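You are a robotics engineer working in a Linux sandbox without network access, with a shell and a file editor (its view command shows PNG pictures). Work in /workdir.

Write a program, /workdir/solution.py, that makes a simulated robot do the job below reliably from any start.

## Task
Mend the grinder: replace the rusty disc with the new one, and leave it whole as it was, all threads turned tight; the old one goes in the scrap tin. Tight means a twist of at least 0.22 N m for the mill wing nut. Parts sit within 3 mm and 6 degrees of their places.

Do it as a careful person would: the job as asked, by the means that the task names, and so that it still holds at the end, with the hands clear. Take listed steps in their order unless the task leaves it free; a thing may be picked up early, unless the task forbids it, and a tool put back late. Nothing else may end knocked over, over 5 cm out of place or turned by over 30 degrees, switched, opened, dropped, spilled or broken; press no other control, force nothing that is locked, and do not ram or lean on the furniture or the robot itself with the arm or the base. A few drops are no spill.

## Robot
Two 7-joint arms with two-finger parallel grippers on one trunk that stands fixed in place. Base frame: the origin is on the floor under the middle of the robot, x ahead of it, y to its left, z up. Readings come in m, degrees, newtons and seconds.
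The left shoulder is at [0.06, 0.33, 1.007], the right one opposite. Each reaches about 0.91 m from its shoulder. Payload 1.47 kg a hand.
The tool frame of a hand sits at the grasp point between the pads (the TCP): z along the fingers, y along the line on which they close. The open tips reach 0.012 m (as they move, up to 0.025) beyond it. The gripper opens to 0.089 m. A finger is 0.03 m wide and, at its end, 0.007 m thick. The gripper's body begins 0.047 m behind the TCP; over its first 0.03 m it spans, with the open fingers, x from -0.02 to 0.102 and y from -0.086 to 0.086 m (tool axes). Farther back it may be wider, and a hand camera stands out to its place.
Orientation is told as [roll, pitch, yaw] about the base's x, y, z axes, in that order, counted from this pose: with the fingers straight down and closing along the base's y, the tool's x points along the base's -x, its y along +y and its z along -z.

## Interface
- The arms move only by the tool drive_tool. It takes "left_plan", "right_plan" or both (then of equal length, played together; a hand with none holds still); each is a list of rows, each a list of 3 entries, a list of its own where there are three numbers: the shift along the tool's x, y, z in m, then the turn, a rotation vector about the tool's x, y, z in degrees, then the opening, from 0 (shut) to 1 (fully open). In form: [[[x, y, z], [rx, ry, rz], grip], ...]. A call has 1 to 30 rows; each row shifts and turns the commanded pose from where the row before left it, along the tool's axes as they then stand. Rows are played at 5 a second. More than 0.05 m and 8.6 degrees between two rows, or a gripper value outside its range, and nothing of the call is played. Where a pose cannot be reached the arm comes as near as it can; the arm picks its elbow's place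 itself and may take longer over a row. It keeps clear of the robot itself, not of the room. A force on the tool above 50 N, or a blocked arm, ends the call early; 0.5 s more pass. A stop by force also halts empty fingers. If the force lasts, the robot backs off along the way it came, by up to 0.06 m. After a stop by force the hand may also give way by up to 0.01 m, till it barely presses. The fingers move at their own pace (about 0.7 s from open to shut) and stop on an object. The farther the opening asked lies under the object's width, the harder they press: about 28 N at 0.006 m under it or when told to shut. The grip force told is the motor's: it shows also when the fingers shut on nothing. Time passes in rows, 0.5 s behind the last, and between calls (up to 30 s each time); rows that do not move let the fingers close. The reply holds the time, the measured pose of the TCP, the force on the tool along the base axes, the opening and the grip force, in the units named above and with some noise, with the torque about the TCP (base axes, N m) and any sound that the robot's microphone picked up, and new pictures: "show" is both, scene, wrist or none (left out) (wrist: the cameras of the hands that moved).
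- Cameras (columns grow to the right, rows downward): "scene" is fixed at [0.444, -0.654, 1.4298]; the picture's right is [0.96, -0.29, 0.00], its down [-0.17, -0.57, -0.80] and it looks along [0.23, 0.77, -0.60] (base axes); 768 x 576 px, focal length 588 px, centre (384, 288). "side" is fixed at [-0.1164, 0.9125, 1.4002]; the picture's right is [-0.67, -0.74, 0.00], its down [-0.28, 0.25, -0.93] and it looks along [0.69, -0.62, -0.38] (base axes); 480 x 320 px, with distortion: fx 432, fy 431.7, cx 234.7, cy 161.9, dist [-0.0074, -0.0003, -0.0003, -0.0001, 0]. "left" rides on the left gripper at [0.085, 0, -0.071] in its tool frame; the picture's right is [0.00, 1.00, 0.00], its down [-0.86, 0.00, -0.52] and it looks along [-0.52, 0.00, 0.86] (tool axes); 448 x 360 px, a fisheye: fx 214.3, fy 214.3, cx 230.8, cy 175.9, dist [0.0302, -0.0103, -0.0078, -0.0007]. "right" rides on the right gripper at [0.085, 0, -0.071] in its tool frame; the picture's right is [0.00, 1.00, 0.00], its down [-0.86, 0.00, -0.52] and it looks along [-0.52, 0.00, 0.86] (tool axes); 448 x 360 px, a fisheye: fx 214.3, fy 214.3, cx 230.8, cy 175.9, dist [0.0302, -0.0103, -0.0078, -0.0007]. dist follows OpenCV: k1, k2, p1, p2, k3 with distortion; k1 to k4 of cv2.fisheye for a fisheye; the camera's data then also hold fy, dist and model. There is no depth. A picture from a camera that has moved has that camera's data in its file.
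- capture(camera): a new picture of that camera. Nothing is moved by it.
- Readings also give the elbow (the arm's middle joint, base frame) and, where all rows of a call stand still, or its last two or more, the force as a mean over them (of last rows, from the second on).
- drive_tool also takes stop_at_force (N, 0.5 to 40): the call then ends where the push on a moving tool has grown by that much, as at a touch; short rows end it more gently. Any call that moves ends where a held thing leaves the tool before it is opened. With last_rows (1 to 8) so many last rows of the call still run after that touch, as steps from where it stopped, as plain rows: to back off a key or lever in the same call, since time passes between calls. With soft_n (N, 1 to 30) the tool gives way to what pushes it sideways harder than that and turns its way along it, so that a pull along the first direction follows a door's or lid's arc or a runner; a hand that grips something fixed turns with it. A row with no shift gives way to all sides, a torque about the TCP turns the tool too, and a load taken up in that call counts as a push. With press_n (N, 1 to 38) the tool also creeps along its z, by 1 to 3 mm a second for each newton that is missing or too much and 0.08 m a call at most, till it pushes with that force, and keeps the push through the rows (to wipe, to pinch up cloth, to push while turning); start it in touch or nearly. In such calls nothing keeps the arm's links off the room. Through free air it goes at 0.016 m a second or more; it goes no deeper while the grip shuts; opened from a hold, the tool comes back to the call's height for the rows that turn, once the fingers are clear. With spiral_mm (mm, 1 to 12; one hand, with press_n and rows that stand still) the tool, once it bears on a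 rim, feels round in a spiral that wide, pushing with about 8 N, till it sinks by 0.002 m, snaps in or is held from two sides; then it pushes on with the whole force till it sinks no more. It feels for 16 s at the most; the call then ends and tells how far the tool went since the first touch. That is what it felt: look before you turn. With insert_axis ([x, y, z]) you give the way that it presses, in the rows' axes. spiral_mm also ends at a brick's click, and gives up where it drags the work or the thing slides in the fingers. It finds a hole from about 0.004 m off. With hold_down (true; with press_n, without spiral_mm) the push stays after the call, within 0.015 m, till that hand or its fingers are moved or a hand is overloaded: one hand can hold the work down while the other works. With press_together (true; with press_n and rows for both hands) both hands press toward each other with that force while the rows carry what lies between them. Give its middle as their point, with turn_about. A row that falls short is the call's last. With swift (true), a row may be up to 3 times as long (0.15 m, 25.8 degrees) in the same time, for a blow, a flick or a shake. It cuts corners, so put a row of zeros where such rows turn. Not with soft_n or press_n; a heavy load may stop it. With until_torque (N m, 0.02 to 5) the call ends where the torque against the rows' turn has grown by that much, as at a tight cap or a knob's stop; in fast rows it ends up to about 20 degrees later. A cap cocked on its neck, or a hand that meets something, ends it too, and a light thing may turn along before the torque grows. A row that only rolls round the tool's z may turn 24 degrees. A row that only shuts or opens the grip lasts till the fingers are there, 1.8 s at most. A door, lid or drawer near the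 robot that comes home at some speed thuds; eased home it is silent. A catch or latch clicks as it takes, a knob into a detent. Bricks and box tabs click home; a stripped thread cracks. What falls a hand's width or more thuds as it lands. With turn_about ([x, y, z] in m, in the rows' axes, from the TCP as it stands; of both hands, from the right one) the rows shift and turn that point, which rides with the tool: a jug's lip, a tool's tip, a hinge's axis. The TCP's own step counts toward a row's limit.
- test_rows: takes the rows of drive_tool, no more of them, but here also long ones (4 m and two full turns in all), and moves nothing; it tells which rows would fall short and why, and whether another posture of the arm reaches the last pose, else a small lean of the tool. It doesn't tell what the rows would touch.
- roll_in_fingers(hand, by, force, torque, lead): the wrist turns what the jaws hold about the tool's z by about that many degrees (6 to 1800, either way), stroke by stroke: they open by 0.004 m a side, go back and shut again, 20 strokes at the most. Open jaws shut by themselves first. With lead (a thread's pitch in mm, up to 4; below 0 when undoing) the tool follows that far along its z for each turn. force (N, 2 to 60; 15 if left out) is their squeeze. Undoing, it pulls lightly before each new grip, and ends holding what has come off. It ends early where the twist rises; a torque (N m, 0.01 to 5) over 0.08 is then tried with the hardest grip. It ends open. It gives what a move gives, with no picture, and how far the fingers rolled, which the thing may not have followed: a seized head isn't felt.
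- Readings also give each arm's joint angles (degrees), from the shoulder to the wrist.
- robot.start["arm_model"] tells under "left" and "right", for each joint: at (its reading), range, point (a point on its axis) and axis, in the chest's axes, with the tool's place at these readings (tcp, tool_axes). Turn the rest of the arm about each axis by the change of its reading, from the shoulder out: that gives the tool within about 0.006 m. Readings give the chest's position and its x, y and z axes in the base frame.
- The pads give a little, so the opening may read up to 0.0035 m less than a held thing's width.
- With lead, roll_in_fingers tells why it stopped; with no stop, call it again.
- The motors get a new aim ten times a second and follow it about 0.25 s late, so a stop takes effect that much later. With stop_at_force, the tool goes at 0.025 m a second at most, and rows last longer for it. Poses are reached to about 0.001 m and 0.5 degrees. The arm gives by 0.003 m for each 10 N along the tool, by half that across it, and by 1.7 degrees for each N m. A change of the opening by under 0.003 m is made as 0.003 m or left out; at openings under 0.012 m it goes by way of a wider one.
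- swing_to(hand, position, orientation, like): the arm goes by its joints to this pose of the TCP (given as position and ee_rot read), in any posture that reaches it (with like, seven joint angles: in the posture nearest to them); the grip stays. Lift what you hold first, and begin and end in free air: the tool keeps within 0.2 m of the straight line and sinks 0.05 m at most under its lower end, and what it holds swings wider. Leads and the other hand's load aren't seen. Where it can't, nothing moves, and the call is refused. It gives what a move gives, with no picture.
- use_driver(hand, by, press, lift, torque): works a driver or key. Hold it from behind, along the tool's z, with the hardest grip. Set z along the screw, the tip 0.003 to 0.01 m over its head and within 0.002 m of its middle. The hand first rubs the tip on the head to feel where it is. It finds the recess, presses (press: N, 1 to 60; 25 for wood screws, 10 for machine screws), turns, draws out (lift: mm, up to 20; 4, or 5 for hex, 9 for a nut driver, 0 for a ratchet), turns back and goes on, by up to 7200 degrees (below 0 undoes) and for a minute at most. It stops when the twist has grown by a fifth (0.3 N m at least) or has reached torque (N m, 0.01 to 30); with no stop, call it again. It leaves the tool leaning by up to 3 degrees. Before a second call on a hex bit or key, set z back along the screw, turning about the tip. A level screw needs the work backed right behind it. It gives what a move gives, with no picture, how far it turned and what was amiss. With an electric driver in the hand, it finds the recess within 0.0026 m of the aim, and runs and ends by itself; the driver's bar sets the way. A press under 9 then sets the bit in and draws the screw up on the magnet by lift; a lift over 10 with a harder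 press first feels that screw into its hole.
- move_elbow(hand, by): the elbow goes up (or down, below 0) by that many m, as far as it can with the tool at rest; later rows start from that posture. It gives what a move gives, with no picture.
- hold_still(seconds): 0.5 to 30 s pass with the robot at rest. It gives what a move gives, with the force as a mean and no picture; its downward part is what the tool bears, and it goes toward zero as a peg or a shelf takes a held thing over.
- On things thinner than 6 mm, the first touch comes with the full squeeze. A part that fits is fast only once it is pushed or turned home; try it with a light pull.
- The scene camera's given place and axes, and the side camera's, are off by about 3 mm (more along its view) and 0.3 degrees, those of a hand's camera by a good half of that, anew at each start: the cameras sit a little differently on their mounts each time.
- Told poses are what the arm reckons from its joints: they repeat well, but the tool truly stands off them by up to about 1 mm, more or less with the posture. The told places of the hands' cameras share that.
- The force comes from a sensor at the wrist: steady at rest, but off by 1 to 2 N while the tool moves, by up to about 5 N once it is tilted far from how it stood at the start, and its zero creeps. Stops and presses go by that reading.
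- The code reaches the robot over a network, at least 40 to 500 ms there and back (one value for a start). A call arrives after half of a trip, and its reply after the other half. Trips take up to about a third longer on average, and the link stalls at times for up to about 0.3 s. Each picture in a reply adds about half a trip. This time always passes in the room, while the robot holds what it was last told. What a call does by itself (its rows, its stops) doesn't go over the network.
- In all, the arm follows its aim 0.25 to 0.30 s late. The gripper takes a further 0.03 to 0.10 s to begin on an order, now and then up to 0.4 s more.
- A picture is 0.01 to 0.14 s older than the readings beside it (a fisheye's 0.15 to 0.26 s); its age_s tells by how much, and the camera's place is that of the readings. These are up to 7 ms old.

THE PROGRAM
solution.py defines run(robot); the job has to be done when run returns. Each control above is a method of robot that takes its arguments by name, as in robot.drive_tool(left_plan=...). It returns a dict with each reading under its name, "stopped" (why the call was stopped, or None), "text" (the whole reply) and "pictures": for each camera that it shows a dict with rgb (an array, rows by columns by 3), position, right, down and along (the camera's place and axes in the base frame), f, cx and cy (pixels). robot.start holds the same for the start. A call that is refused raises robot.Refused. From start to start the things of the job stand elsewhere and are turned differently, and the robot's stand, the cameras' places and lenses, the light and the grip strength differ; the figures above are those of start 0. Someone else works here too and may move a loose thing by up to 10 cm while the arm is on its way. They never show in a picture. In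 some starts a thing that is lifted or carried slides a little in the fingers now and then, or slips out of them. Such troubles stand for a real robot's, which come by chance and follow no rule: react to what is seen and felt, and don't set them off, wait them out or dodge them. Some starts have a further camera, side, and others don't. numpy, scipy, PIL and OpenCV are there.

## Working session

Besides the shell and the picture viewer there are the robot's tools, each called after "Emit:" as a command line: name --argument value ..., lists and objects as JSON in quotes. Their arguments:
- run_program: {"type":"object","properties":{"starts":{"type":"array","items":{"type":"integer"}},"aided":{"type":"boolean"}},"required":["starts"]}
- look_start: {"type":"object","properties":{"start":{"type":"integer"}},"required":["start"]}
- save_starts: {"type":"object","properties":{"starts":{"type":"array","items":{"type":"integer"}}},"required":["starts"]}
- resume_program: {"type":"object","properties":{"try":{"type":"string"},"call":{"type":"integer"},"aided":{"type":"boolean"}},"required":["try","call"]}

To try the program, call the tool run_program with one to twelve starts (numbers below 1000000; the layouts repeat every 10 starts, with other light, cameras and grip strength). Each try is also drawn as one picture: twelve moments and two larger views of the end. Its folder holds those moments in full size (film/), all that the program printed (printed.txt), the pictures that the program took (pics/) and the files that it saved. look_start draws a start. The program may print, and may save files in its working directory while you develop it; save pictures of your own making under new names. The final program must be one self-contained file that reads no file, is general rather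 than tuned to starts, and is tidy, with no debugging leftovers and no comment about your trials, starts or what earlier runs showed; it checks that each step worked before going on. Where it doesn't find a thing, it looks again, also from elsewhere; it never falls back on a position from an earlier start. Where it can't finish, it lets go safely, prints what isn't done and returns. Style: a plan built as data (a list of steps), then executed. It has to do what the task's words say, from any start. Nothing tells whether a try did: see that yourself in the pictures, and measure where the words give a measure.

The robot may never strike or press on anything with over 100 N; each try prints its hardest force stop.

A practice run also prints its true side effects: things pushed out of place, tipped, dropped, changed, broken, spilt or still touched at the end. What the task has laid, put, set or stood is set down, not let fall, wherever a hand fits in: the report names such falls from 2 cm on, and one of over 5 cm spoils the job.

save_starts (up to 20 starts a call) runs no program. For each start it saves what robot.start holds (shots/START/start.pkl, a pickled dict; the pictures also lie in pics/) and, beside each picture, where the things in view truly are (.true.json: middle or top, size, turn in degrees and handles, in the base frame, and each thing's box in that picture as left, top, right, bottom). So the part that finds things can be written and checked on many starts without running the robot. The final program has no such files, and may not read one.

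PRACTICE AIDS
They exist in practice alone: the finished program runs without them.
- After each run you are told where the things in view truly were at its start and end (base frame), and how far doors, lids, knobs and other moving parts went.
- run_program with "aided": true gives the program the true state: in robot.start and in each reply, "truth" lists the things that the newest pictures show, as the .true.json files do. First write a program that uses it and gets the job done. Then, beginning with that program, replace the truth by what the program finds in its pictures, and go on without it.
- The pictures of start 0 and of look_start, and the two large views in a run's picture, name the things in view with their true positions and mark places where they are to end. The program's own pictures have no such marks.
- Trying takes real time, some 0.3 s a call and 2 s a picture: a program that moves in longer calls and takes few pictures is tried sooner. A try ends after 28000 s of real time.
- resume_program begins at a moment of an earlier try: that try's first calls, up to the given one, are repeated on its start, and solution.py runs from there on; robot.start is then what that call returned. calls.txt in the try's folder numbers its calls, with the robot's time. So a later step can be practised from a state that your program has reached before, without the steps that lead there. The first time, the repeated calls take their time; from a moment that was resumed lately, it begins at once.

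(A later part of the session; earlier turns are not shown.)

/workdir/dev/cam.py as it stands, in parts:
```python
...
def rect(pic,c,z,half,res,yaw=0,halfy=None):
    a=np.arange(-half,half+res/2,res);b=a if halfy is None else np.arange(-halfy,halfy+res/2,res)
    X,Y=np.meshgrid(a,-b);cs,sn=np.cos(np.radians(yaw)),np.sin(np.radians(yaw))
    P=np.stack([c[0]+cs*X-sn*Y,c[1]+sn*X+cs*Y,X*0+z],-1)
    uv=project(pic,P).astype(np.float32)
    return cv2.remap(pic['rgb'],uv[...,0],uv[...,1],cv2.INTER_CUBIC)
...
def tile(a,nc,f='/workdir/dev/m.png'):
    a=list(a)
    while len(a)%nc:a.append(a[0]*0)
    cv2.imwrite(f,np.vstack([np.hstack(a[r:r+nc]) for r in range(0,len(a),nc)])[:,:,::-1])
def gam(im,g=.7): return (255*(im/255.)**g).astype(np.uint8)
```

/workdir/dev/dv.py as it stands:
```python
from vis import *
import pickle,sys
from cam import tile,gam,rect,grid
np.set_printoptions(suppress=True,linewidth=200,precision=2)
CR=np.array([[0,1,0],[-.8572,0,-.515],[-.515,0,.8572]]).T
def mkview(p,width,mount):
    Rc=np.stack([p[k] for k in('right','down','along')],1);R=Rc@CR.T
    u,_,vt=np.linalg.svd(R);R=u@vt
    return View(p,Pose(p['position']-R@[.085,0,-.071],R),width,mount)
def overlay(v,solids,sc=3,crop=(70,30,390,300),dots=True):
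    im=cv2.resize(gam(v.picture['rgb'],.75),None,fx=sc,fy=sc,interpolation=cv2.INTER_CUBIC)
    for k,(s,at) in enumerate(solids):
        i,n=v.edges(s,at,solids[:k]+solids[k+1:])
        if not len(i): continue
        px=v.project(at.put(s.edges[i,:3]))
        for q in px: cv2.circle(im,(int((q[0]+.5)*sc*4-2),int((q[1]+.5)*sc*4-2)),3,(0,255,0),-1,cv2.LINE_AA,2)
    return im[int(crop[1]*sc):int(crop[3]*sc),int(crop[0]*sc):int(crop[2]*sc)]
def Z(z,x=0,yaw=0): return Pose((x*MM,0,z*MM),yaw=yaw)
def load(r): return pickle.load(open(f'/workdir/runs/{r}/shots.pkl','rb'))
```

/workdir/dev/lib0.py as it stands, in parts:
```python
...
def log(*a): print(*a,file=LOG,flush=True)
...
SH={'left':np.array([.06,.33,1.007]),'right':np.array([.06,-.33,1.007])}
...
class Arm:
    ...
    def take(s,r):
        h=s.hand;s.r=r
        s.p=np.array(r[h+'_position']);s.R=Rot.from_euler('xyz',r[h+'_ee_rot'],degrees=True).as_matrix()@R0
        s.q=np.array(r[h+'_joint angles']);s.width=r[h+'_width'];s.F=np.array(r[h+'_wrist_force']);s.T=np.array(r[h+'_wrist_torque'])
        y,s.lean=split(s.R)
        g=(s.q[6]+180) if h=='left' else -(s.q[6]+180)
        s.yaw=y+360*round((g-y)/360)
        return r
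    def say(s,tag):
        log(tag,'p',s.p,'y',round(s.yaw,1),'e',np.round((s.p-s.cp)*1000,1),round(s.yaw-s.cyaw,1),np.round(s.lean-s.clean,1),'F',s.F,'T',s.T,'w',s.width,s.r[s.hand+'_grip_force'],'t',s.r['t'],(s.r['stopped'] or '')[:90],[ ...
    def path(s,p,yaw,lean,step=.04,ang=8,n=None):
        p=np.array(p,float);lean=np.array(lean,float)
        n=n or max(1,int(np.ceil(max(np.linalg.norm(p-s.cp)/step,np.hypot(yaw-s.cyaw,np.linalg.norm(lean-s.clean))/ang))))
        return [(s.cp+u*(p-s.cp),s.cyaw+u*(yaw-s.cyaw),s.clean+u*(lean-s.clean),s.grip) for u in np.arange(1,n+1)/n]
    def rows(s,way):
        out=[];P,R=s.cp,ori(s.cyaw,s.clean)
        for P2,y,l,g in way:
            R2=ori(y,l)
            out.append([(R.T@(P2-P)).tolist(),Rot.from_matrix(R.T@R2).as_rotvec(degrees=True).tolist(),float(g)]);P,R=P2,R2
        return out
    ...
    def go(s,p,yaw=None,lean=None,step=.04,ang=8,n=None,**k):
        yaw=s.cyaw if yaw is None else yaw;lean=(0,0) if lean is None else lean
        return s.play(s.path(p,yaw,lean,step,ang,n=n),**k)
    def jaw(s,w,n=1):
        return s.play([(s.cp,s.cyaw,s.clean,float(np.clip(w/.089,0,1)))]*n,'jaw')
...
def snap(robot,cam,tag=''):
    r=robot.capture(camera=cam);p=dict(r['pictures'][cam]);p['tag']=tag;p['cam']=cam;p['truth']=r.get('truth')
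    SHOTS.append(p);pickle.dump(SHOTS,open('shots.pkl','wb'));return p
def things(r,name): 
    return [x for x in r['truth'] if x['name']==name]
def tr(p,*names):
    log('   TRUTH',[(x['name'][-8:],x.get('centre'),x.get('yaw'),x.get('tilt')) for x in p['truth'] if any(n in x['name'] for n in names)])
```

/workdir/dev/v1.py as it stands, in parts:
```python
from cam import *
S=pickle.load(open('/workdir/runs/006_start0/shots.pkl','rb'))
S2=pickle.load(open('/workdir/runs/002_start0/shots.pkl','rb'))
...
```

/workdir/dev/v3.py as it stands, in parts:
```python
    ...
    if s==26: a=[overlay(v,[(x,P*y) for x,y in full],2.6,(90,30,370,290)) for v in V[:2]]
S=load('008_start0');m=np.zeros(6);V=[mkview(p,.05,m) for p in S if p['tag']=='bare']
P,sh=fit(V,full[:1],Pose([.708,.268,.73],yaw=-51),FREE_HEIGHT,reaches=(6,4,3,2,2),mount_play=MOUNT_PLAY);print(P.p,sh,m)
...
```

View /workdir/dev/m.png

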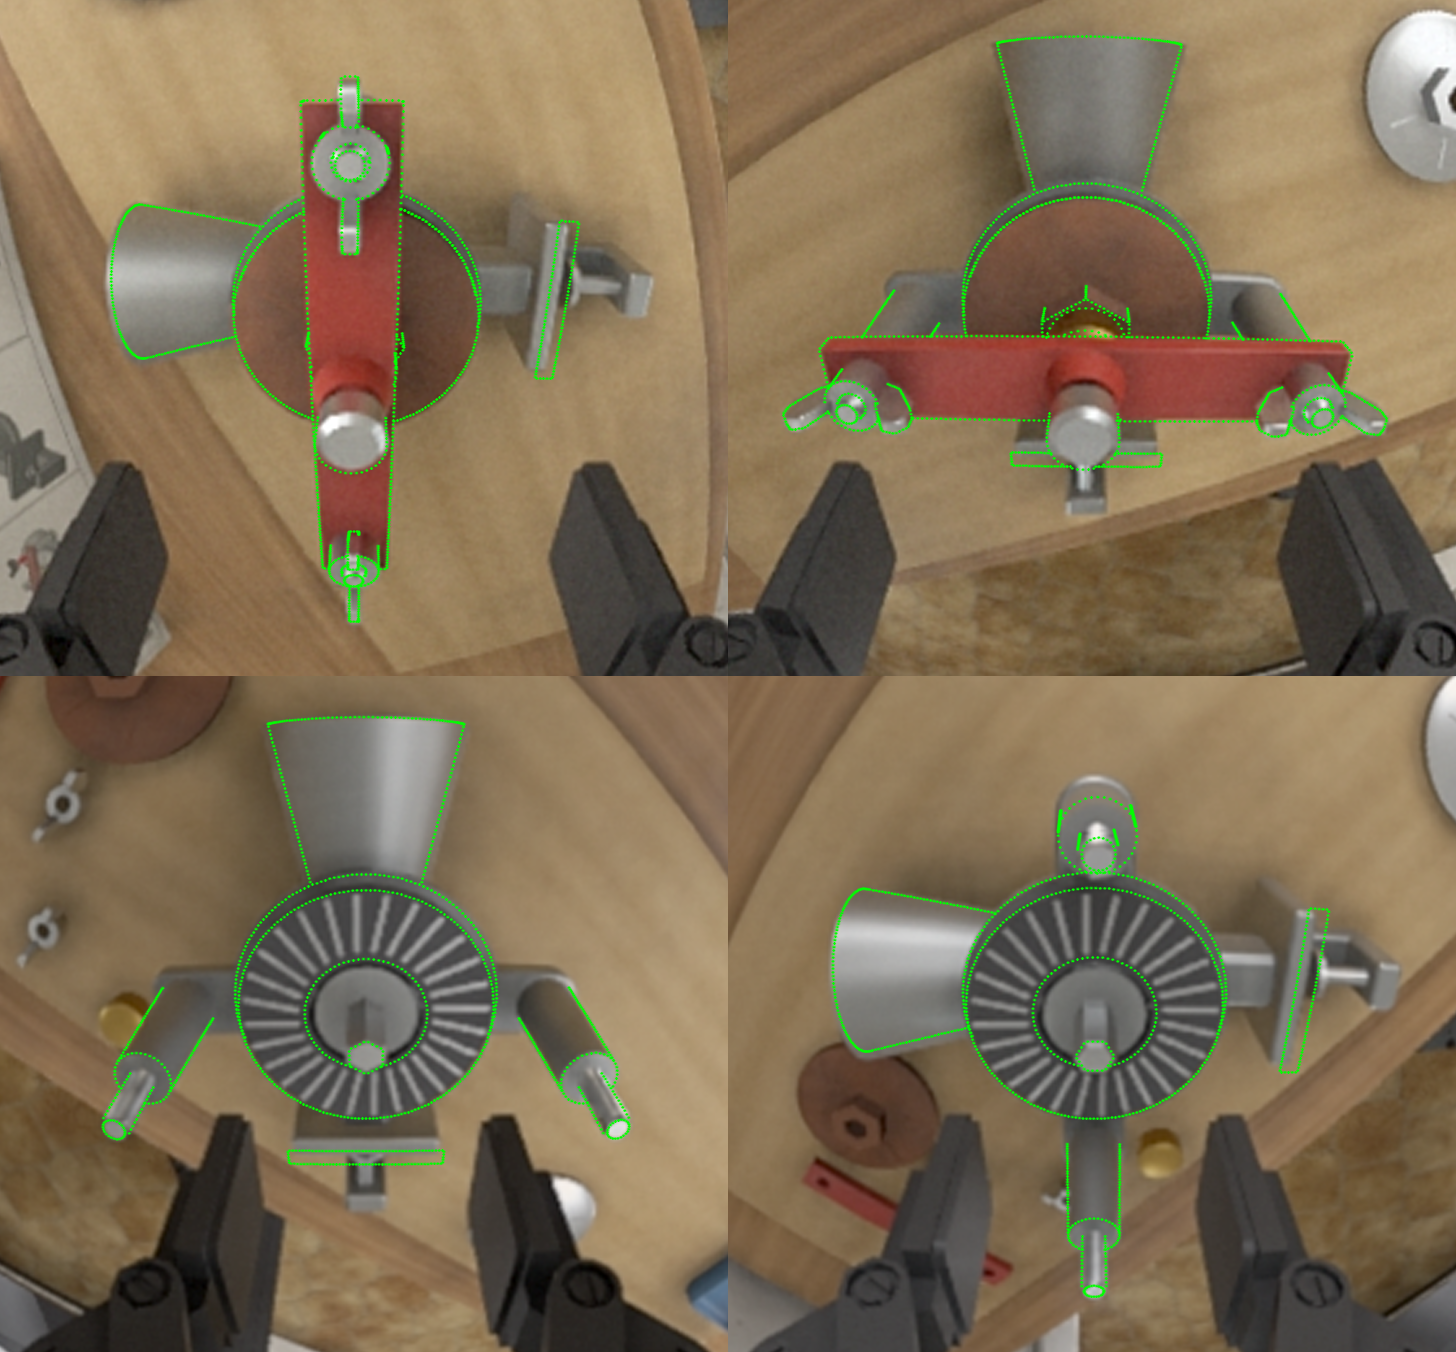

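```bash
cd /workdir/dev; cat > v4.py <<'E'
from dv import *
a=[]
for s in range(20,30):
    S=load(f'009_start{s}');p=S[0]
    im=rect(p,(.72,.15),.73,.55,.0025,yaw=-90,halfy=.27)
    a.append(im)
tile(a,3)
E
python v4.py
```

```text
(no output)
```

View /workdir/dev/m.png

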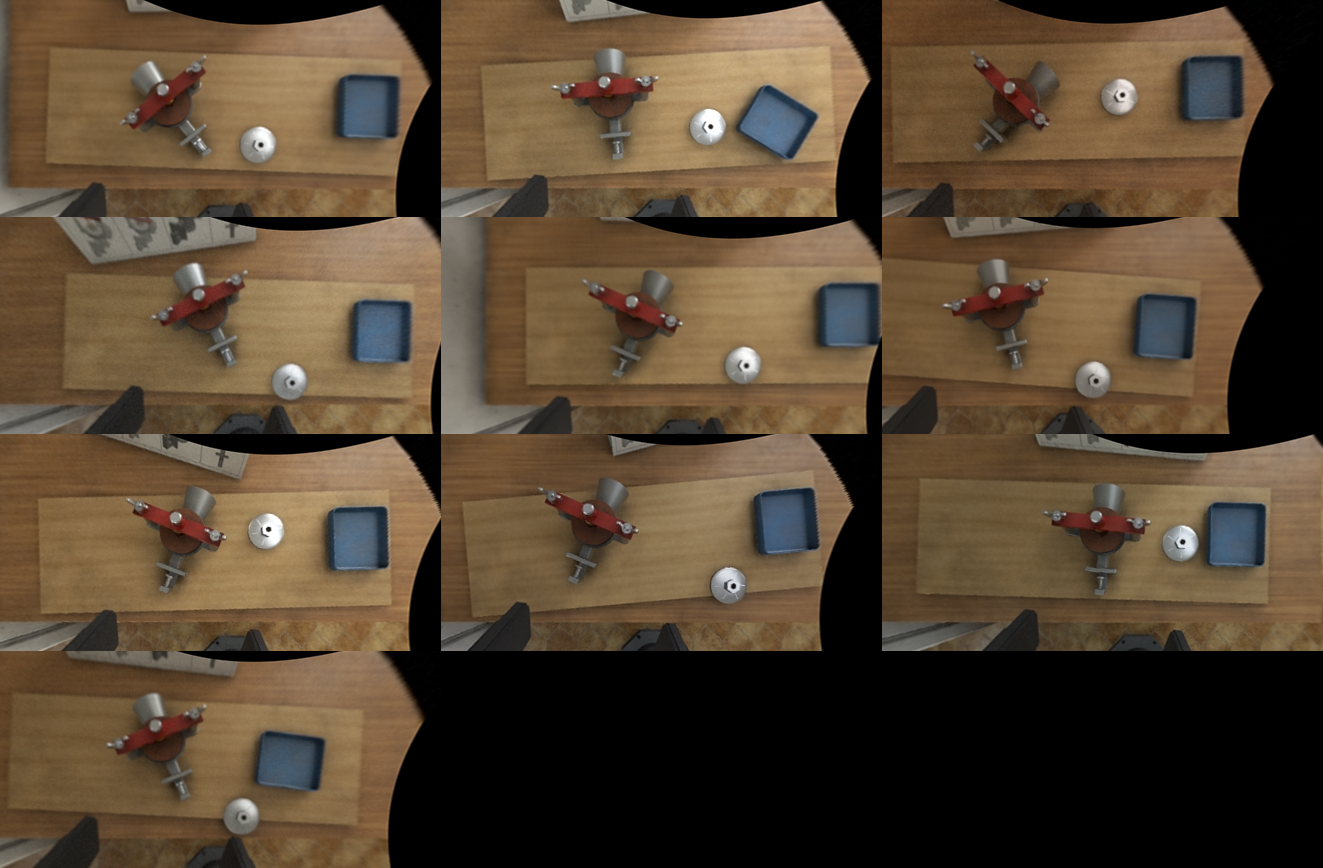

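```bash
cd /workdir; cat > dev/e8.py <<'E'
def run(robot):
    L=Arm(robot,'left');R=Arm(robot,'right')
    g=[t for t in robot.start['truth'] if 'yoke' in t['name']][0];c=np.array(g['centre']);gy=g['yaw']
    v=c[:2]-SH['left'][:2];r=np.linalg.norm(v);v/=r
    y=gy+360 if gy<-90 else gy+180
    L.go([*(c[:2]-v*.03),.95],y);L.go([c[0],c[1],.92],y);L.jaw(.05)
    s=snap(robot,'left','a');tr(s,'grinder','yoke')
    L.go([c[0],c[1],.874],y,step=.01);L.jaw(0,2)
    p0=L.cp.copy();way=[]
    def raw(w,tag,**k):
        r=L.take(robot.drive_tool(left_plan=L.rows(w),**k));L.cp,L.cyaw,L.clean=np.array(w[-1][0]),w[-1][1],np.array(w[-1][2]);L.grip=w[-1][3];L.say(tag);return r
    for k in range(1,5):
        raw(L.path(p0-np.r_[v,0]*.011*k,y,(0,0),step=.004),'drag')
    s=snap(robot,'left','b');tr(s,'grinder','yoke')
    L.jaw(.05);L.go([*L.cp[:2],.92]);s=snap(robot,'left','c');tr(s,'grinder','yoke')
    g=things(s,'red mill yoke')[0];gy=g['yaw']
    n=min(things(s,'mill wing nut'),key=lambda t:np.linalg.norm(t['centre']-SH['left']));c=np.array(n['centre'])
    y=gy+180 if gy>-110 else gy+360
    L.go([c[0],c[1],.92],y);L.go([c[0],c[1],.883],y,step=.01);L.jaw(0,2)
    for k in range(12): raw(L.path(L.cp,L.cyaw+5,(0,0))+[(L.cp,L.cyaw+5,(0,0),0)]*2,'undo')
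    s=snap(robot,'left','d');tr(s,'grinder','nut')
    for k in range(70):
        r=raw(L.path(L.cp,L.cyaw-3,(0,0))+[(L.cp,L.cyaw-3,(0,0),0)]*2,'do')
        if k%10==9: s=snap(robot,'left','d');tr(s,'grinder','nut')
        if abs(L.T[2])>1.0 or L.cyaw<y-75: break
    s=snap(robot,'left','d');tr(s,'grinder','nut')
    log(r['text'])
    L.jaw(.05);L.go([*L.cp[:2],.93])
E
cat dev/lib0.py dev/e8.py > solution.py
```

```text
(no output)
```

Emit:
run_program --starts '[23,22]' --aided true

```text
start 23: the program ran to its end; ended at 110 s after 83 calls; force stops 0; side effects: none; picture: runs/010_start23/film.png
truly, at the start (base frame, m): spare corn grinder middle [0.723, 0.168, 0.801], turned -64.0 degrees; fixed grinding ring middle [0.738, 0.176, 0.804], turned -64.0 degrees; new disc middle [0.578, -0.026, 0.74], turned 106.0 degrees; brass thrust cup middle [0.738, 0.176, 0.838], turned -64.0 degrees; red mill yoke middle [0.738, 0.176, 0.865], turned -64.0 degrees; mill wing nut middle [0.709, 0.235, 0.867], turned -64.0 degrees; mill wing nut middle [0.768, 0.117, 0.867], turned -64.0 degrees; rusty disc middle [0.738, 0.176, 0.819], turned -64.0 degrees; scrap tin top [0.703, -0.248, 0.734], turned -92.0 degrees
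truly, at the end (base frame, m): spare corn grinder middle [0.67, 0.175, 0.801], turned -75.0 degrees; fixed grinding ring middle [0.687, 0.179, 0.804], turned -75.0 degrees; new disc middle [0.578, -0.026, 0.74], turned 106.0 degrees; brass thrust cup middle [0.688, 0.179, 0.838], turned -75.0 degrees; red mill yoke middle [0.686, 0.179, 0.865], turned -75.0 degrees; mill wing nut middle [0.67, 0.243, 0.867], turned -117.0 degrees; mill wing nut middle [0.703, 0.116, 0.867], turned -75.0 degrees; rusty disc middle [0.687, 0.179, 0.819], turned -75.0 degrees; scrap tin top [0.703, -0.248, 0.734], turned -92.0 degrees; mill board middle [0.692, 0.097, 0.725], turned -92.0 degrees; corn mill leaflet middle [1.002, 0.281, 0.853], turned -81.0 degrees

start 22: the program ran to its end; ended at 90 s after 80 calls; force stops 0; side effects: none; picture: runs/010_start22/film.png
truly, at the start (base frame, m): spare corn grinder middle [0.702, 0.37, 0.801], turned -134.0 degrees; fixed grinding ring middle [0.715, 0.358, 0.804], turned -134.0 degrees; new disc middle [0.747, 0.114, 0.74], turned 61.0 degrees; brass thrust cup middle [0.715, 0.358, 0.838], turned -134.0 degrees; red mill yoke middle [0.715, 0.358, 0.865], turned -134.0 degrees; mill wing nut middle [0.76, 0.406, 0.867], turned -134.0 degrees; mill wing nut middle [0.669, 0.31, 0.867], turned -134.0 degrees; rusty disc middle [0.715, 0.358, 0.819], turned -134.0 degrees; scrap tin top [0.765, -0.104, 0.734], turned -89.0 degrees
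truly, at the end (base frame, m): spare corn grinder middle [0.665, 0.369, 0.801], turned -139.0 degrees; fixed grinding ring middle [0.676, 0.356, 0.804], turned -139.0 degrees; new disc middle [0.747, 0.114, 0.74], turned 61.0 degrees; brass thrust cup middle [0.677, 0.356, 0.838], turned -139.0 degrees; red mill yoke middle [0.676, 0.356, 0.865], turned -139.0 degrees; mill wing nut middle [0.726, 0.399, 0.867], turned -139.0 degrees; mill wing nut middle [0.626, 0.313, 0.867], turned -177.0 degrees; rusty disc middle [0.676, 0.356, 0.819], turned -139.0 degrees; scrap tin top [0.765, -0.104, 0.734], turned -89.0 degrees; mill board middle [0.738, 0.24, 0.725], turned -89.0 degrees
```

```bash
cd /workdir; cut -c1-210 runs/010_start23/log.txt | sed -e 's/  */ /g' | head -90
```

```text
go p [0.7083 0.183 0.9492] y 116.0 e [-0.4 0.4 -0.8] 0.0 [-0.4 -0.2] F [ 0.1 0.2 -0.5] T [-0.03 0.02 0.01] w 0.0888 0.0 t 4.0 
go p [0.738 0.1761 0.9201] y 115.9 e [0. 0.1 0.1] -0.1 [-0.1 -0. ] F [-0.1 -0.2 -0.1] T [ 0.02 -0.02 0.01] w 0.0888 0.0 t 5.1 
jaw p [0.738 0.1766 0.9201] y 115.9 e [-0. 0.5 0. ] -0.1 [-0. -0.1] F [ 0.1 0.2 -0.2] T [-0.03 0.01 0. ] w 0.0501 0.1 t 6.3 
 TRUTH [(' grinder', [0.723, 0.168, 0.801], -64.0, 0), ('ill yoke', [0.738, 0.176, 0.865], -64.0, 0)]
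go p [0.7379 0.1758 0.8733] y 115.9 e [-0.1 -0.2 -0.7] -0.1 [-0. -0.1] F [0.2 0.1 0.2] T [-0.03 0.04 0. ] w 0.0501 0.2 t 8.5 
jaw p [0.7384 0.1757 0.8738] y 116.0 e [ 0.5 -0.2 0.1] 0.0 [0.1 0.2] F [ 2.1 -1.3 -0.2] T [-0.05 -0.03 0.07] w 0.024 27.8 t 10.1 
drag p [0.7298 0.1778 0.8738] y 115.9 e [ 2.5 -0.5 0. ] -0.1 [0.4 0.2] F [ 9.2 -1.9 0. ] T [-0.04 -0.1 0.02] w 0.024 27.8 t 11.5 
drag p [0.7193 0.1801 0.8738] y 115.9 e [ 2.8 -0.7 0. ] -0.1 [0.4 0.2] F [10.9 -2. 0.2] T [ 0. -0.07 0.03] w 0.024 28.3 t 12.9 
drag p [0.7076 0.1829 0.8738] y 116.0 e [ 1.8 -0.3 0. ] 0.0 [0.4 0.2] F [ 8.4 -1.3 0.1] T [-0.09 -0.06 -0.02] w 0.024 28.0 t 14.2 
drag p [0.6982 0.1851 0.8737] y 115.9 e [ 3.1 -0.6 -0.1] -0.1 [0.4 0.2] F [10.6 -1.9 -0.2] T [-0.03 -0.02 0.02] w 0.024 27.6 t 15.6 
 TRUTH [(' grinder', [0.682, 0.177, 0.801], -64.0, 0), ('ill yoke', [0.698, 0.185, 0.865], -64.0, 0)]
jaw p [0.6982 0.1851 0.8737] y 115.9 e [ 3.1 -0.6 -0.1] -0.1 [0.4 0.2] F [ 0.2 0.2 -0.2] T [-0.02 0.03 -0.01] w 0.0495 0.0 t 17.6 
go p [0.6952 0.1857 0.92 ] y 115.9 e [-1.1 0.3 0. ] -0.1 [-0.3 -0.1] F [ 0. 0.3 -0.4] T [-0.05 0. 0.01] w 0.0495 0.0 t 18.9 
 TRUTH [(' grinder', [0.682, 0.177, 0.801], -64.0, 0), ('ill yoke', [0.698, 0.185, 0.865], -64.0, 0)]
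go p [0.6676 0.2437 0.9202] y 116.0 e [-1.4 -0.3 0.2] -0.0 [-0.1 -0.2] F [ 0. 0.2 -0.1] T [-0.04 0. -0.01] w 0.0495 0.2 t 20.5 
go p [0.6682 0.2446 0.8825] y 116.1 e [-0.8 0.6 -0.5] 0.1 [-0.2 0. ] F [0. 0.5 0.2] T [-0.07 0. 0. ] w 0.0495 0.1 t 22.0 
jaw p [0.6686 0.245 0.883 ] y 116.1 e [-0.1 0.8 0.2] 0.1 [-0.1 0. ] F [0.6 1. 1.3] T [-0.08 0.03 -0.02] w 0.0168 27.6 t 23.7 
undo p [0.669 0.2444 0.8829] y 120.8 e [ 0.4 -0.1 0.2] -0.3 [0. 0.1] F [ 3.5 0.7 -0.2] T [-0.02 -0.03 -0.07] w 0.0168 27.5 t 25.1 
undo p [0.669 0.2444 0.8829] y 126.1 e [ 0.4 -0.1 0.2] 0.0 [0.3 0.1] F [4.3 1.2 0. ] T [-0.02 -0.03 -0.04] w 0.0168 27.8 t 26.4 
undo p [0.669 0.2444 0.8829] y 131.0 e [ 0.4 -0.1 0.2] -0.1 [0.2 0.3] F [2.5 1. 0.7] T [-0.02 0.04 0.01] w 0.0165 27.1 t 27.9 
undo p [0.6686 0.2449 0.883 ] y 136.2 e [-0. 0.4 0.3] 0.1 [0.3 0.3] F [1. 2.6 0. ] T [-0.02 -0.08 0. ] w 0.0159 28.1 t 29.2 
undo p [0.6686 0.2448 0.883 ] y 140.9 e [-0. 0.3 0.3] -0.2 [0.3 0.3] F [ 3. 2.7 -0.3] T [ 0. -0.06 -0.14] w 0.0159 28.1 t 30.6 
undo p [0.6686 0.2447 0.883 ] y 145.9 e [-0. 0.2 0.3] -0.2 [0.3 0.4] F [1.9 3.1 0.1] T [-0.1 0.01 -0.08] w 0.0159 27.9 t 32.0 
undo p [0.6686 0.2447 0.883 ] y 151.1 e [-0. 0.2 0.3] 0.0 [0.3 0.3] F [1.8 3.1 0.1] T [-0.02 0.01 -0.04] w 0.0159 28.3 t 33.4 
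undo p [0.6686 0.2447 0.883 ] y 156.3 e [-0. 0.2 0.3] 0.2 [0.2 0.4] F [1.2 3.2 0.4] T [-0.02 0.01 -0.03] w 0.0159 28.2 t 34.9 
undo p [0.6686 0.2447 0.883 ] y 161.2 e [-0. 0.2 0.3] 0.1 [0.2 0.3] F [1.6 2.9 0.3] T [-0.01 0.01 -0.03] w 0.0159 27.8 t 36.3 
undo p [0.6686 0.2447 0.883 ] y 166.0 e [-0. 0.2 0.3] -0.1 [0.2 0.3] F [1.6 2.7 0.2] T [-0.03 0.04 -0.03] w 0.0159 27.5 t 37.7 
undo p [0.6686 0.2447 0.8831] y 171.3 e [-0. 0.2 0.4] 0.2 [0.1 0.3] F [ 1.1 2.9 -0.1] T [-0.05 -0.02 -0.03] w 0.0159 28.1 t 39.0 
undo p [0.6686 0.2447 0.8831] y 176.0 e [-0. 0.2 0.4] -0.1 [0.1 0.3] F [-0.5 1.2 0.1] T [-0.04 -0.03 0. ] w 0.0159 28.0 t 40.4 
 TRUTH [(' grinder', [0.682, 0.177, 0.801], -64.0, 0), ('wing nut', [0.669, 0.244, 0.868], -25.0, 0), ('wing nut', [0.727, 0.126, 0.867], -64.0, 0)]
do p [0.6686 0.2447 0.8831] y 173.0 e [-0. 0.2 0.4] -0.1 [0.1 0.2] F [-0.3 0.1 0.1] T [-0.01 -0.04 0. ] w 0.0159 28.1 t 42.2 
do p [0.6686 0.2447 0.883 ] y 170.3 e [-0. 0.2 0.3] 0.2 [0.1 0.3] F [1.3 2. 0. ] T [ 0.03 -0.02 0.04] w 0.0159 28.3 t 43.6 
do p [0.6686 0.2447 0.883 ] y 167.0 e [-0. 0.2 0.3] -0.1 [0.2 0.3] F [0.1 1.1 0.2] T [ 0. -0.04 0. ] w 0.0159 27.8 t 45.0 
do p [0.6686 0.2447 0.883 ] y 164.4 e [-0. 0.2 0.3] 0.3 [0.2 0.3] F [-0.1 0.8 -0.1] T [ 0. -0.02 0.03] w 0.0159 27.9 t 46.4 
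do p [0.6686 0.2447 0.883 ] y 161.2 e [-0. 0.2 0.3] 0.1 [0.2 0.3] F [0.3 0.9 0. ] T [-0.01 0.01 0.03] w 0.0159 27.9 t 47.8 
do p [0.6686 0.2447 0.883 ] y 158.2 e [-0. 0.2 0.3] 0.1 [0.2 0.2] F [0.1 1. 0.1] T [-0.03 -0.01 0.02] w 0.0159 28.2 t 49.2 
do p [0.6686 0.2447 0.883 ] y 155.3 e [-0. 0.2 0.3] 0.2 [0.2 0.2] F [-0.1 0.3 -0.1] T [0.04 0. 0.03] w 0.0159 27.9 t 50.6 
do p [0.6686 0.2447 0.883 ] y 152.1 e [-0. 0.2 0.3] 0.0 [0.2 0.2] F [ 0.3 1.1 -0.1] T [-0.04 0.03 0.02] w 0.0159 27.3 t 52.0 
do p [0.6686 0.2447 0.883 ] y 149.2 e [-0. 0.2 0.3] 0.1 [0.2 0.2] F [0.4 2.2 0.9] T [-0.02 0.05 0.07] w 0.0159 28.0 t 53.4 
do p [0.6686 0.2447 0.883 ] y 146.2 e [-0. 0.2 0.3] 0.1 [0.2 0.2] F [1.5 2.5 0. ] T [-0.06 -0.04 0.07] w 0.0159 27.7 t 54.8 
 TRUTH [(' grinder', [0.682, 0.177, 0.801], -64.0, 0), ('wing nut', [0.669, 0.244, 0.867], -55.0, 0), ('wing nut', [0.727, 0.126, 0.867], -64.0, 0)]
do p [0.6686 0.2447 0.883 ] y 143.2 e [-0. 0.2 0.3] 0.1 [0.3 0.2] F [-0.4 1.2 0.2] T [0. 0.02 0.12] w 0.0159 27.5 t 56.6 
do p [0.6686 0.2447 0.883 ] y 140.3 e [-0. 0.2 0.3] 0.2 [0.3 0.2] F [ 2.7 3.2 -0.3] T [-0.11 -0.02 0.1 ] w 0.0159 27.9 t 58.0 
do p [0.6686 0.2447 0.883 ] y 137.6 e [-0. 0.2 0.3] 0.5 [0.3 0.2] F [-0.8 2.6 0.6] T [-0.04 -0.11 0.21] w 0.0159 28.3 t 59.4 
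do p [0.6686 0.2447 0.883 ] y 134.5 e [-0. 0.2 0.3] 0.4 [0.3 0.1] F [-0.8 1.3 0.7] T [-0.05 0.06 0.19] w 0.0159 27.8 t 60.8 
do p [0.6687 0.2446 0.883 ] y 131.9 e [0.1 0.1 0.3] 0.8 [0.3 0.3] F [-0.3 2. 0.5] T [ 0.09 -0.1 0.23] w 0.0159 28.3 t 62.2 
do p [0.6688 0.2444 0.883 ] y 128.4 e [ 0.2 -0.1 0.3] 0.3 [0.3 0.2] F [0.3 0.1 0.2] T [0.01 0.07 0.17] w 0.0165 28.2 t 63.6 
do p [0.6688 0.2445 0.883 ] y 125.4 e [0.2 0. 0.3] 0.3 [0.3 0.2] F [-1.1 0.1 0.8] T [0.01 0.07 0.14] w 0.0165 28.2 t 64.9 
do p [0.6688 0.2445 0.883 ] y 122.6 e [0.2 0. 0.3] 0.5 [0.3 0.2] F [-0.7 0. 1. ] T [-0.03 0.12 0.12] w 0.0168 28.3 t 66.3 
do p [0.6687 0.2446 0.8829] y 119.3 e [0.1 0.1 0.2] 0.2 [0.3 0.1] F [ 0.8 0.2 -0.2] T [-0.09 0.06 0.12] w 0.0168 27.9 t 67.7 
do p [0.6688 0.2445 0.8829] y 116.4 e [0.2 0. 0.2] 0.3 [0.3 0.1] F [-0.7 0. 0.4] T [-0.03 0.01 0.15] w 0.0168 28.1 t 69.2 
 TRUTH [(' grinder', [0.682, 0.177, 0.801], -64.0, 0), ('wing nut', [0.669, 0.244, 0.867], -67.0, 0), ('wing nut', [0.727, 0.126, 0.867], -64.0, 0)]
do p [0.6688 0.2445 0.8829] y 113.3 e [0.2 0. 0.2] 0.2 [0.2 0.1] F [ 1.1 0. -0.2] T [-0.05 -0.01 0.14] w 0.0168 27.9 t 70.9 
do p [0.6688 0.2445 0.8829] y 110.4 e [0.2 0. 0.2] 0.3 [0.2 0.1] F [1. 0.3 0. ] T [-0.09 0.03 0.08] w 0.0168 27.6 t 72.3 
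do p [0.6687 0.2447 0.8829] y 107.3 e [0.1 0.2 0.2] 0.2 [0.2 0.1] F [-0.1 0.7 -0.3] T [-0.04 0.03 0.07] w 0.0168 27.3 t 73.7 
do p [0.6688 0.2443 0.8829] y 104.2 e [ 0.2 -0.2 0.2] 0.1 [0.2 0.1] F [1.6 1.5 0.1] T [ 0.07 -0.16 0.04] w 0.0168 28.1 t 75.1 
do p [0.6688 0.244 0.8829] y 101.3 e [ 0.2 -0.5 0.2] 0.2 [0.3 0.2] F [ 3.3 1. -0.4] T [-0.04 -0.06 0.03] w 0.0168 28.5 t 76.4 
do p [0.6688 0.2442 0.8829] y 98.2 e [ 0.2 -0.3 0.2] 0.1 [-0. 0.3] F [ 1.3 1.3 -0.1] T [ 0.03 -0.06 -0.01] w 0.0165 27.6 t 77.8 
do p [0.6688 0.2444 0.8829] y 95.1 e [ 0.2 -0.1 0.2] 0.0 [-0. 0.3] F [ 0.8 0.6 -0.3] T [-0.01 0.08 -0.03] w 0.0159 28.0 t 79.2 
do p [0.6688 0.2442 0.8829] y 92.2 e [ 0.2 -0.3 0.2] 0.1 [-0. 0.3] F [ 0. -0.5 -0.1] T [ 0.12 -0.14 0.06] w 0.0159 28.4 t 80.6 
do p [0.6688 0.2443 0.8829] y 89.9 e [ 0.2 -0.2 0.2] 0.8 [-0.1 0.3] F [-0.2 -0.6 0.1] T [ 0.11 -0.12 0.22] w 0.0159 27.6 t 82.0 
do p [0.6688 0.2443 0.8829] y 87.0 e [ 0.2 -0.2 0.2] 0.9 [-0.1 0.2] F [ 0.6 -0.2 -0.3] T [0.1 0.11 0.26] w 0.0159 27.8 t 83.4 
 TRUTH [(' grinder', [0.682, 0.177, 0.801], -64.0, 0), ('wing nut', [0.669, 0.244, 0.867], -71.0, 0), ('wing nut', [0.727, 0.126, 0.867], -64.0, 0)]
do p [0.6688 0.2443 0.8829] y 83.7 e [ 0.2 -0.2 0.2] 0.6 [-0.2 0.2] F [ 1.2 -0.4 -0.1] T [ 0.09 -0.12 0.39] w 0.0159 28.0 t 85.3 
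do p [0.6688 0.2443 0.8828] y 80.9 e [ 0.2 -0.2 0.1] 0.8 [-0.1 0.2] F [-0.3 -0.4 0.3] T [0.08 0.04 0.49] w 0.0165 27.1 t 86.7 
do p [0.6688 0.2443 0.8828] y 78.0 e [ 0.2 -0.2 0.1] 0.9 [-0.1 0.2] F [-0.4 -0.2 0.1] T [-0.09 0. 0.43] w 0.0165 28.0 t 88.1 
do p [0.6688 0.2444 0.8828] y 75.1 e [ 0.2 -0.1 0.1] 1.0 [-0.2 0.1] F [ 0.7 -0.1 0. ] T [-0.2 0.06 0.6 ] w 0.0165 28.2 t 89.5 
do p [0.6688 0.2444 0.8828] y 72.5 e [ 0.2 -0.1 0.1] 1.4 [0. 0.1] F [-0.1 -0.5 -0.1] T [ 0.01 -0.03 0.7 ] w 0.0165 28.0 t 90.9 
do p [0.6688 0.2444 0.8828] y 69.4 e [ 0.2 -0.1 0.1] 1.3 [-0.1 0.1] F [ 0.9 -0.4 0.2] T [-0.17 0.09 0.62] w 0.0168 27.7 t 92.3 
do p [0.6688 0.2444 0.8828] y 66.5 e [ 0.2 -0.1 0.1] 1.4 [-0.2 0.1] F [ 0.3 -1. 0.3] T [0.25 0.03 0.73] w 0.0168 27.0 t 93.7 
do p [0.6689 0.2445 0.8828] y 63.7 e [0.3 0. 0.1] 1.6 [-0.2 0.1] F [ 0.6 -0.5 0.1] T [-0.14 0.03 0.72] w 0.0168 28.1 t 95.1 
do p [0.6689 0.2445 0.8828] y 60.8 e [0.3 0. 0.1] 1.7 [-0. 0.1] F [ 0.2 0.6 -0.3] T [-0.1 0.02 0.97] w 0.0168 28.0 t 96.6 
do p [0.6688 0.2449 0.8828] y 57.8 e [0.2 0.4 0.1] 1.7 [-0. 0.1] F [ 3.7 -0.4 -0.2] T [ 0.31 -0.08 0.92] w 0.0171 28.1 t 98.0 
 TRUTH [(' grinder', [0.682, 0.178, 0.801], -65.0, 0), ('wing nut', [0.669, 0.245, 0.867], -99.0, 0), ('wing nut', [0.726, 0.126, 0.867], -65.0, 0)]
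do p [0.6689 0.245 0.8829] y 55.0 e [0.3 0.5 0.2] 1.9 [0.1 0.2] F [ 4.2 -0.7 -0.1] T [ 0.3 -0.08 0.91] w 0.0171 28.0 t 99.8 
do p [0.6693 0.2441 0.883 ] y 51.3 e [ 0.7 -0.4 0.3] 1.2 [0.2 0.1] F [ 5.3 -0.9 0.2] T [ 0.11 -0.01 0.68] w 0.0168 27.9 t 101.2 
do p [0.6696 0.2444 0.883 ] y 48.7 e [ 1. -0.1 0.3] 1.6 [0.3 0.2] F [ 3.7 -1.8 0.2] T [ 0.14 -0.07 0.88] w 0.0171 28.0 t 102.5 
do p [0.6709 0.2426 0.8828] y 45.3 e [ 2.3 -1.9 0.1] 1.2 [0.3 0.1] F [ 8.4 -1.9 0. ] T [-0.04 -0.05 0.76] w 0.0168 28.2 t 104.0 
do p [0.6697 0.2432 0.8829] y 42.2 e [ 1.1 -1.3 0.2] 1.1 [0.1 0.2] F [ 3.6 -1. -0.1] T [-0.29 0.06 0.66] w 0.0168 27.6 t 105.4 
do p [0.6698 0.2437 0.8829] y 39.9 e [ 1.2 -0.8 0.2] 1.8 [0.4 0.1] F [ 5.8 -2. -0.1] T [ 0.34 -0.15 0.97] w 0.0171 27.9 t 106.8 
 TRUTH [(' grinder', [0.67, 0.175, 0.801], -75.0, 0), ('wing nut', [0.67, 0.243, 0.867], -117.0, 0), ('wing nut', [0.703, 0.116, 0.867], -75.0, 0)]
t: 106.8
left_position: [0.6698, 0.2437, 0.8829]
left_ee_rot: [-0.2, -0.4, 39.9]
left_wrist_force: [5.8, -2.0, -0.1]
left_mean force: [5.98, -1.66, -0.06]
left_wrist_torque: [0.34, -0.15, 0.97]
left_width: 0.0171
left_grip_force: 27.9
left_joint angles: [41.4, 41.1, -45.7, 85.4, 30.8, 66.2, -149.8]
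```

```bash
cd /workdir; grep -E "^drag|TRUTH" runs/010_start22/log.txt | sed -e 's/  */ /g' | cut -c1-170; grep -E "^(un)?do" runs/010_start22/log.txt | sed -E 's/.* y ([0-9.-]+) e.*T \[[ ]*[0-9.-]+ +[0-9.-]+ +([0-9.-]+) *\].*/\1:\2/' | tr '\n' ' '; grep -i -E "sound|crack" runs/010_start2*/log.txt | head
```

```text
 TRUTH [(' grinder', [0.702, 0.37, 0.801], -134.0, 0), ('ill yoke', [0.715, 0.358, 0.865], -134.0, 0)]
drag p [0.7066 0.3576 0.8737] y 225.9 e [ 2.5 -0. -0. ] -0.1 [ 0.4 -0.3] F [ 7.7 0. -0.1] T [-0.34 0.08 0.07] w 0.024 28.0 t 10.5 
drag p [0.695 0.3568 0.8735] y 225.8 e [ 1.8 -0.4 -0.2] -0.2 [ 0.4 -0.3] F [ 5. -0.5 0.4] T [ 0. -0.25 -0.02] w 0.024 27.9 t 11.7 
drag p [0.6845 0.3564 0.8737] y 225.9 e [ 2.3 -0.3 -0. ] -0.1 [ 0.4 -0.2] F [6.8 0.6 0. ] T [-0.21 -0.07 -0.11] w 0.024 28.5 t 12.9 
drag p [0.674 0.3557 0.8737] y 225.9 e [ 2.8 -0.5 -0. ] -0.1 [ 0.5 -0.1] F [8.7 0.9 0.4] T [-0.17 -0.03 -0.04] w 0.024 27.6 t 14.1 
 TRUTH [(' grinder', [0.661, 0.368, 0.801], -134.0, 0), ('ill yoke', [0.674, 0.356, 0.866], -134.0, 0)]
 TRUTH [(' grinder', [0.661, 0.368, 0.801], -134.0, 0), ('ill yoke', [0.674, 0.356, 0.865], -134.0, 0)]
 TRUTH [(' grinder', [0.661, 0.368, 0.801], -134.0, 0), ('wing nut', [0.72, 0.403, 0.867], -134.0, 0), ('wing nut', [0.628, 0.309, 0.868], -95.0, 0)]
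 TRUTH [(' grinder', [0.661, 0.368, 0.801], -134.0, 0), ('wing nut', [0.72, 0.403, 0.867], -134.0, 0), ('wing nut', [0.628, 0.309, 0.867], -124.0, 0)]
 TRUTH [(' grinder', [0.661, 0.368, 0.801], -134.0, 0), ('wing nut', [0.72, 0.403, 0.867], -134.0, 0), ('wing nut', [0.628, 0.309, 0.867], -138.0, 0)]
 TRUTH [(' grinder', [0.661, 0.368, 0.801], -134.0, 0), ('wing nut', [0.72, 0.403, 0.867], -134.0, 0), ('wing nut', [0.627, 0.309, 0.867], -142.0, 0)]
 TRUTH [(' grinder', [0.662, 0.369, 0.801], -137.0, 0), ('wing nut', [0.722, 0.401, 0.867], -137.0, 0), ('wing nut', [0.626, 0.311, 0.867], -169.0, 0)]
 TRUTH [(' grinder', [0.665, 0.369, 0.801], -139.0, 0), ('wing nut', [0.726, 0.399, 0.867], -139.0, 0), ('wing nut', [0.626, 0.313, 0.867], -177.0, 0)]
231.0:-0.11 236.0:0.03 241.1:0.05 246.0:-0.04 250.9:-0.1 256.0:-0.06 260.9:0.03 265.7:-0.03 270.9:0. 276.1:0. 281.2:0. 285.8:0.01 283.3:0.02 280.3:0.02 277.3:0.01 274.0:0.02 271.3:0.02 268.0:0.01 265.3:0.01 262.3:0.02 259.2:-0.01 256.4:0.07 253.0:0.09 250.3:0.12 247.5:0.16 244.4:0.21 241.7:0.2 238.6:0.2 235.4:0.16 232.3:0.2 229.2:0.17 226.4:0.17 223.4:0.06 220.3:0.12 217.3:0.07 214.0:0. 211.0:0.01 208.1:-0.01 205.2:0. 202.1:-0.01 199.8:0.22 196.5:0.29 193.9:0.51 190.7:0.41 187.8:0.52 185.2:0.52 182.1:0.58 179.0:0.72 176.2:0.7 173.5:0.75 170.7:0.83 167.5:0.86 164.7:0.89 161.9:0.96 159.0:1.03 
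```

```bash
cd /workdir/dev; cat > v5.py <<'E'
from dv import *
S8=load('008_start0');S6=load('006_start0')
a=[]
for p in [S8[4],S8[5],S8[6],S8[8],S8[10],S8[12],S8[13],S8[14],S6[11]]:
    im=gam(p['rgb'],.75)[110:300,110:350]
    im=cv2.resize(im,None,fx=2.1,fy=2.1,interpolation=cv2.INTER_CUBIC);cv2.putText(im,p['tag'],(5,18),0,.6,(255,255,0),1);a.append(im)
tile(a,3)
E
python v5.py
```

```text
(no output)
```

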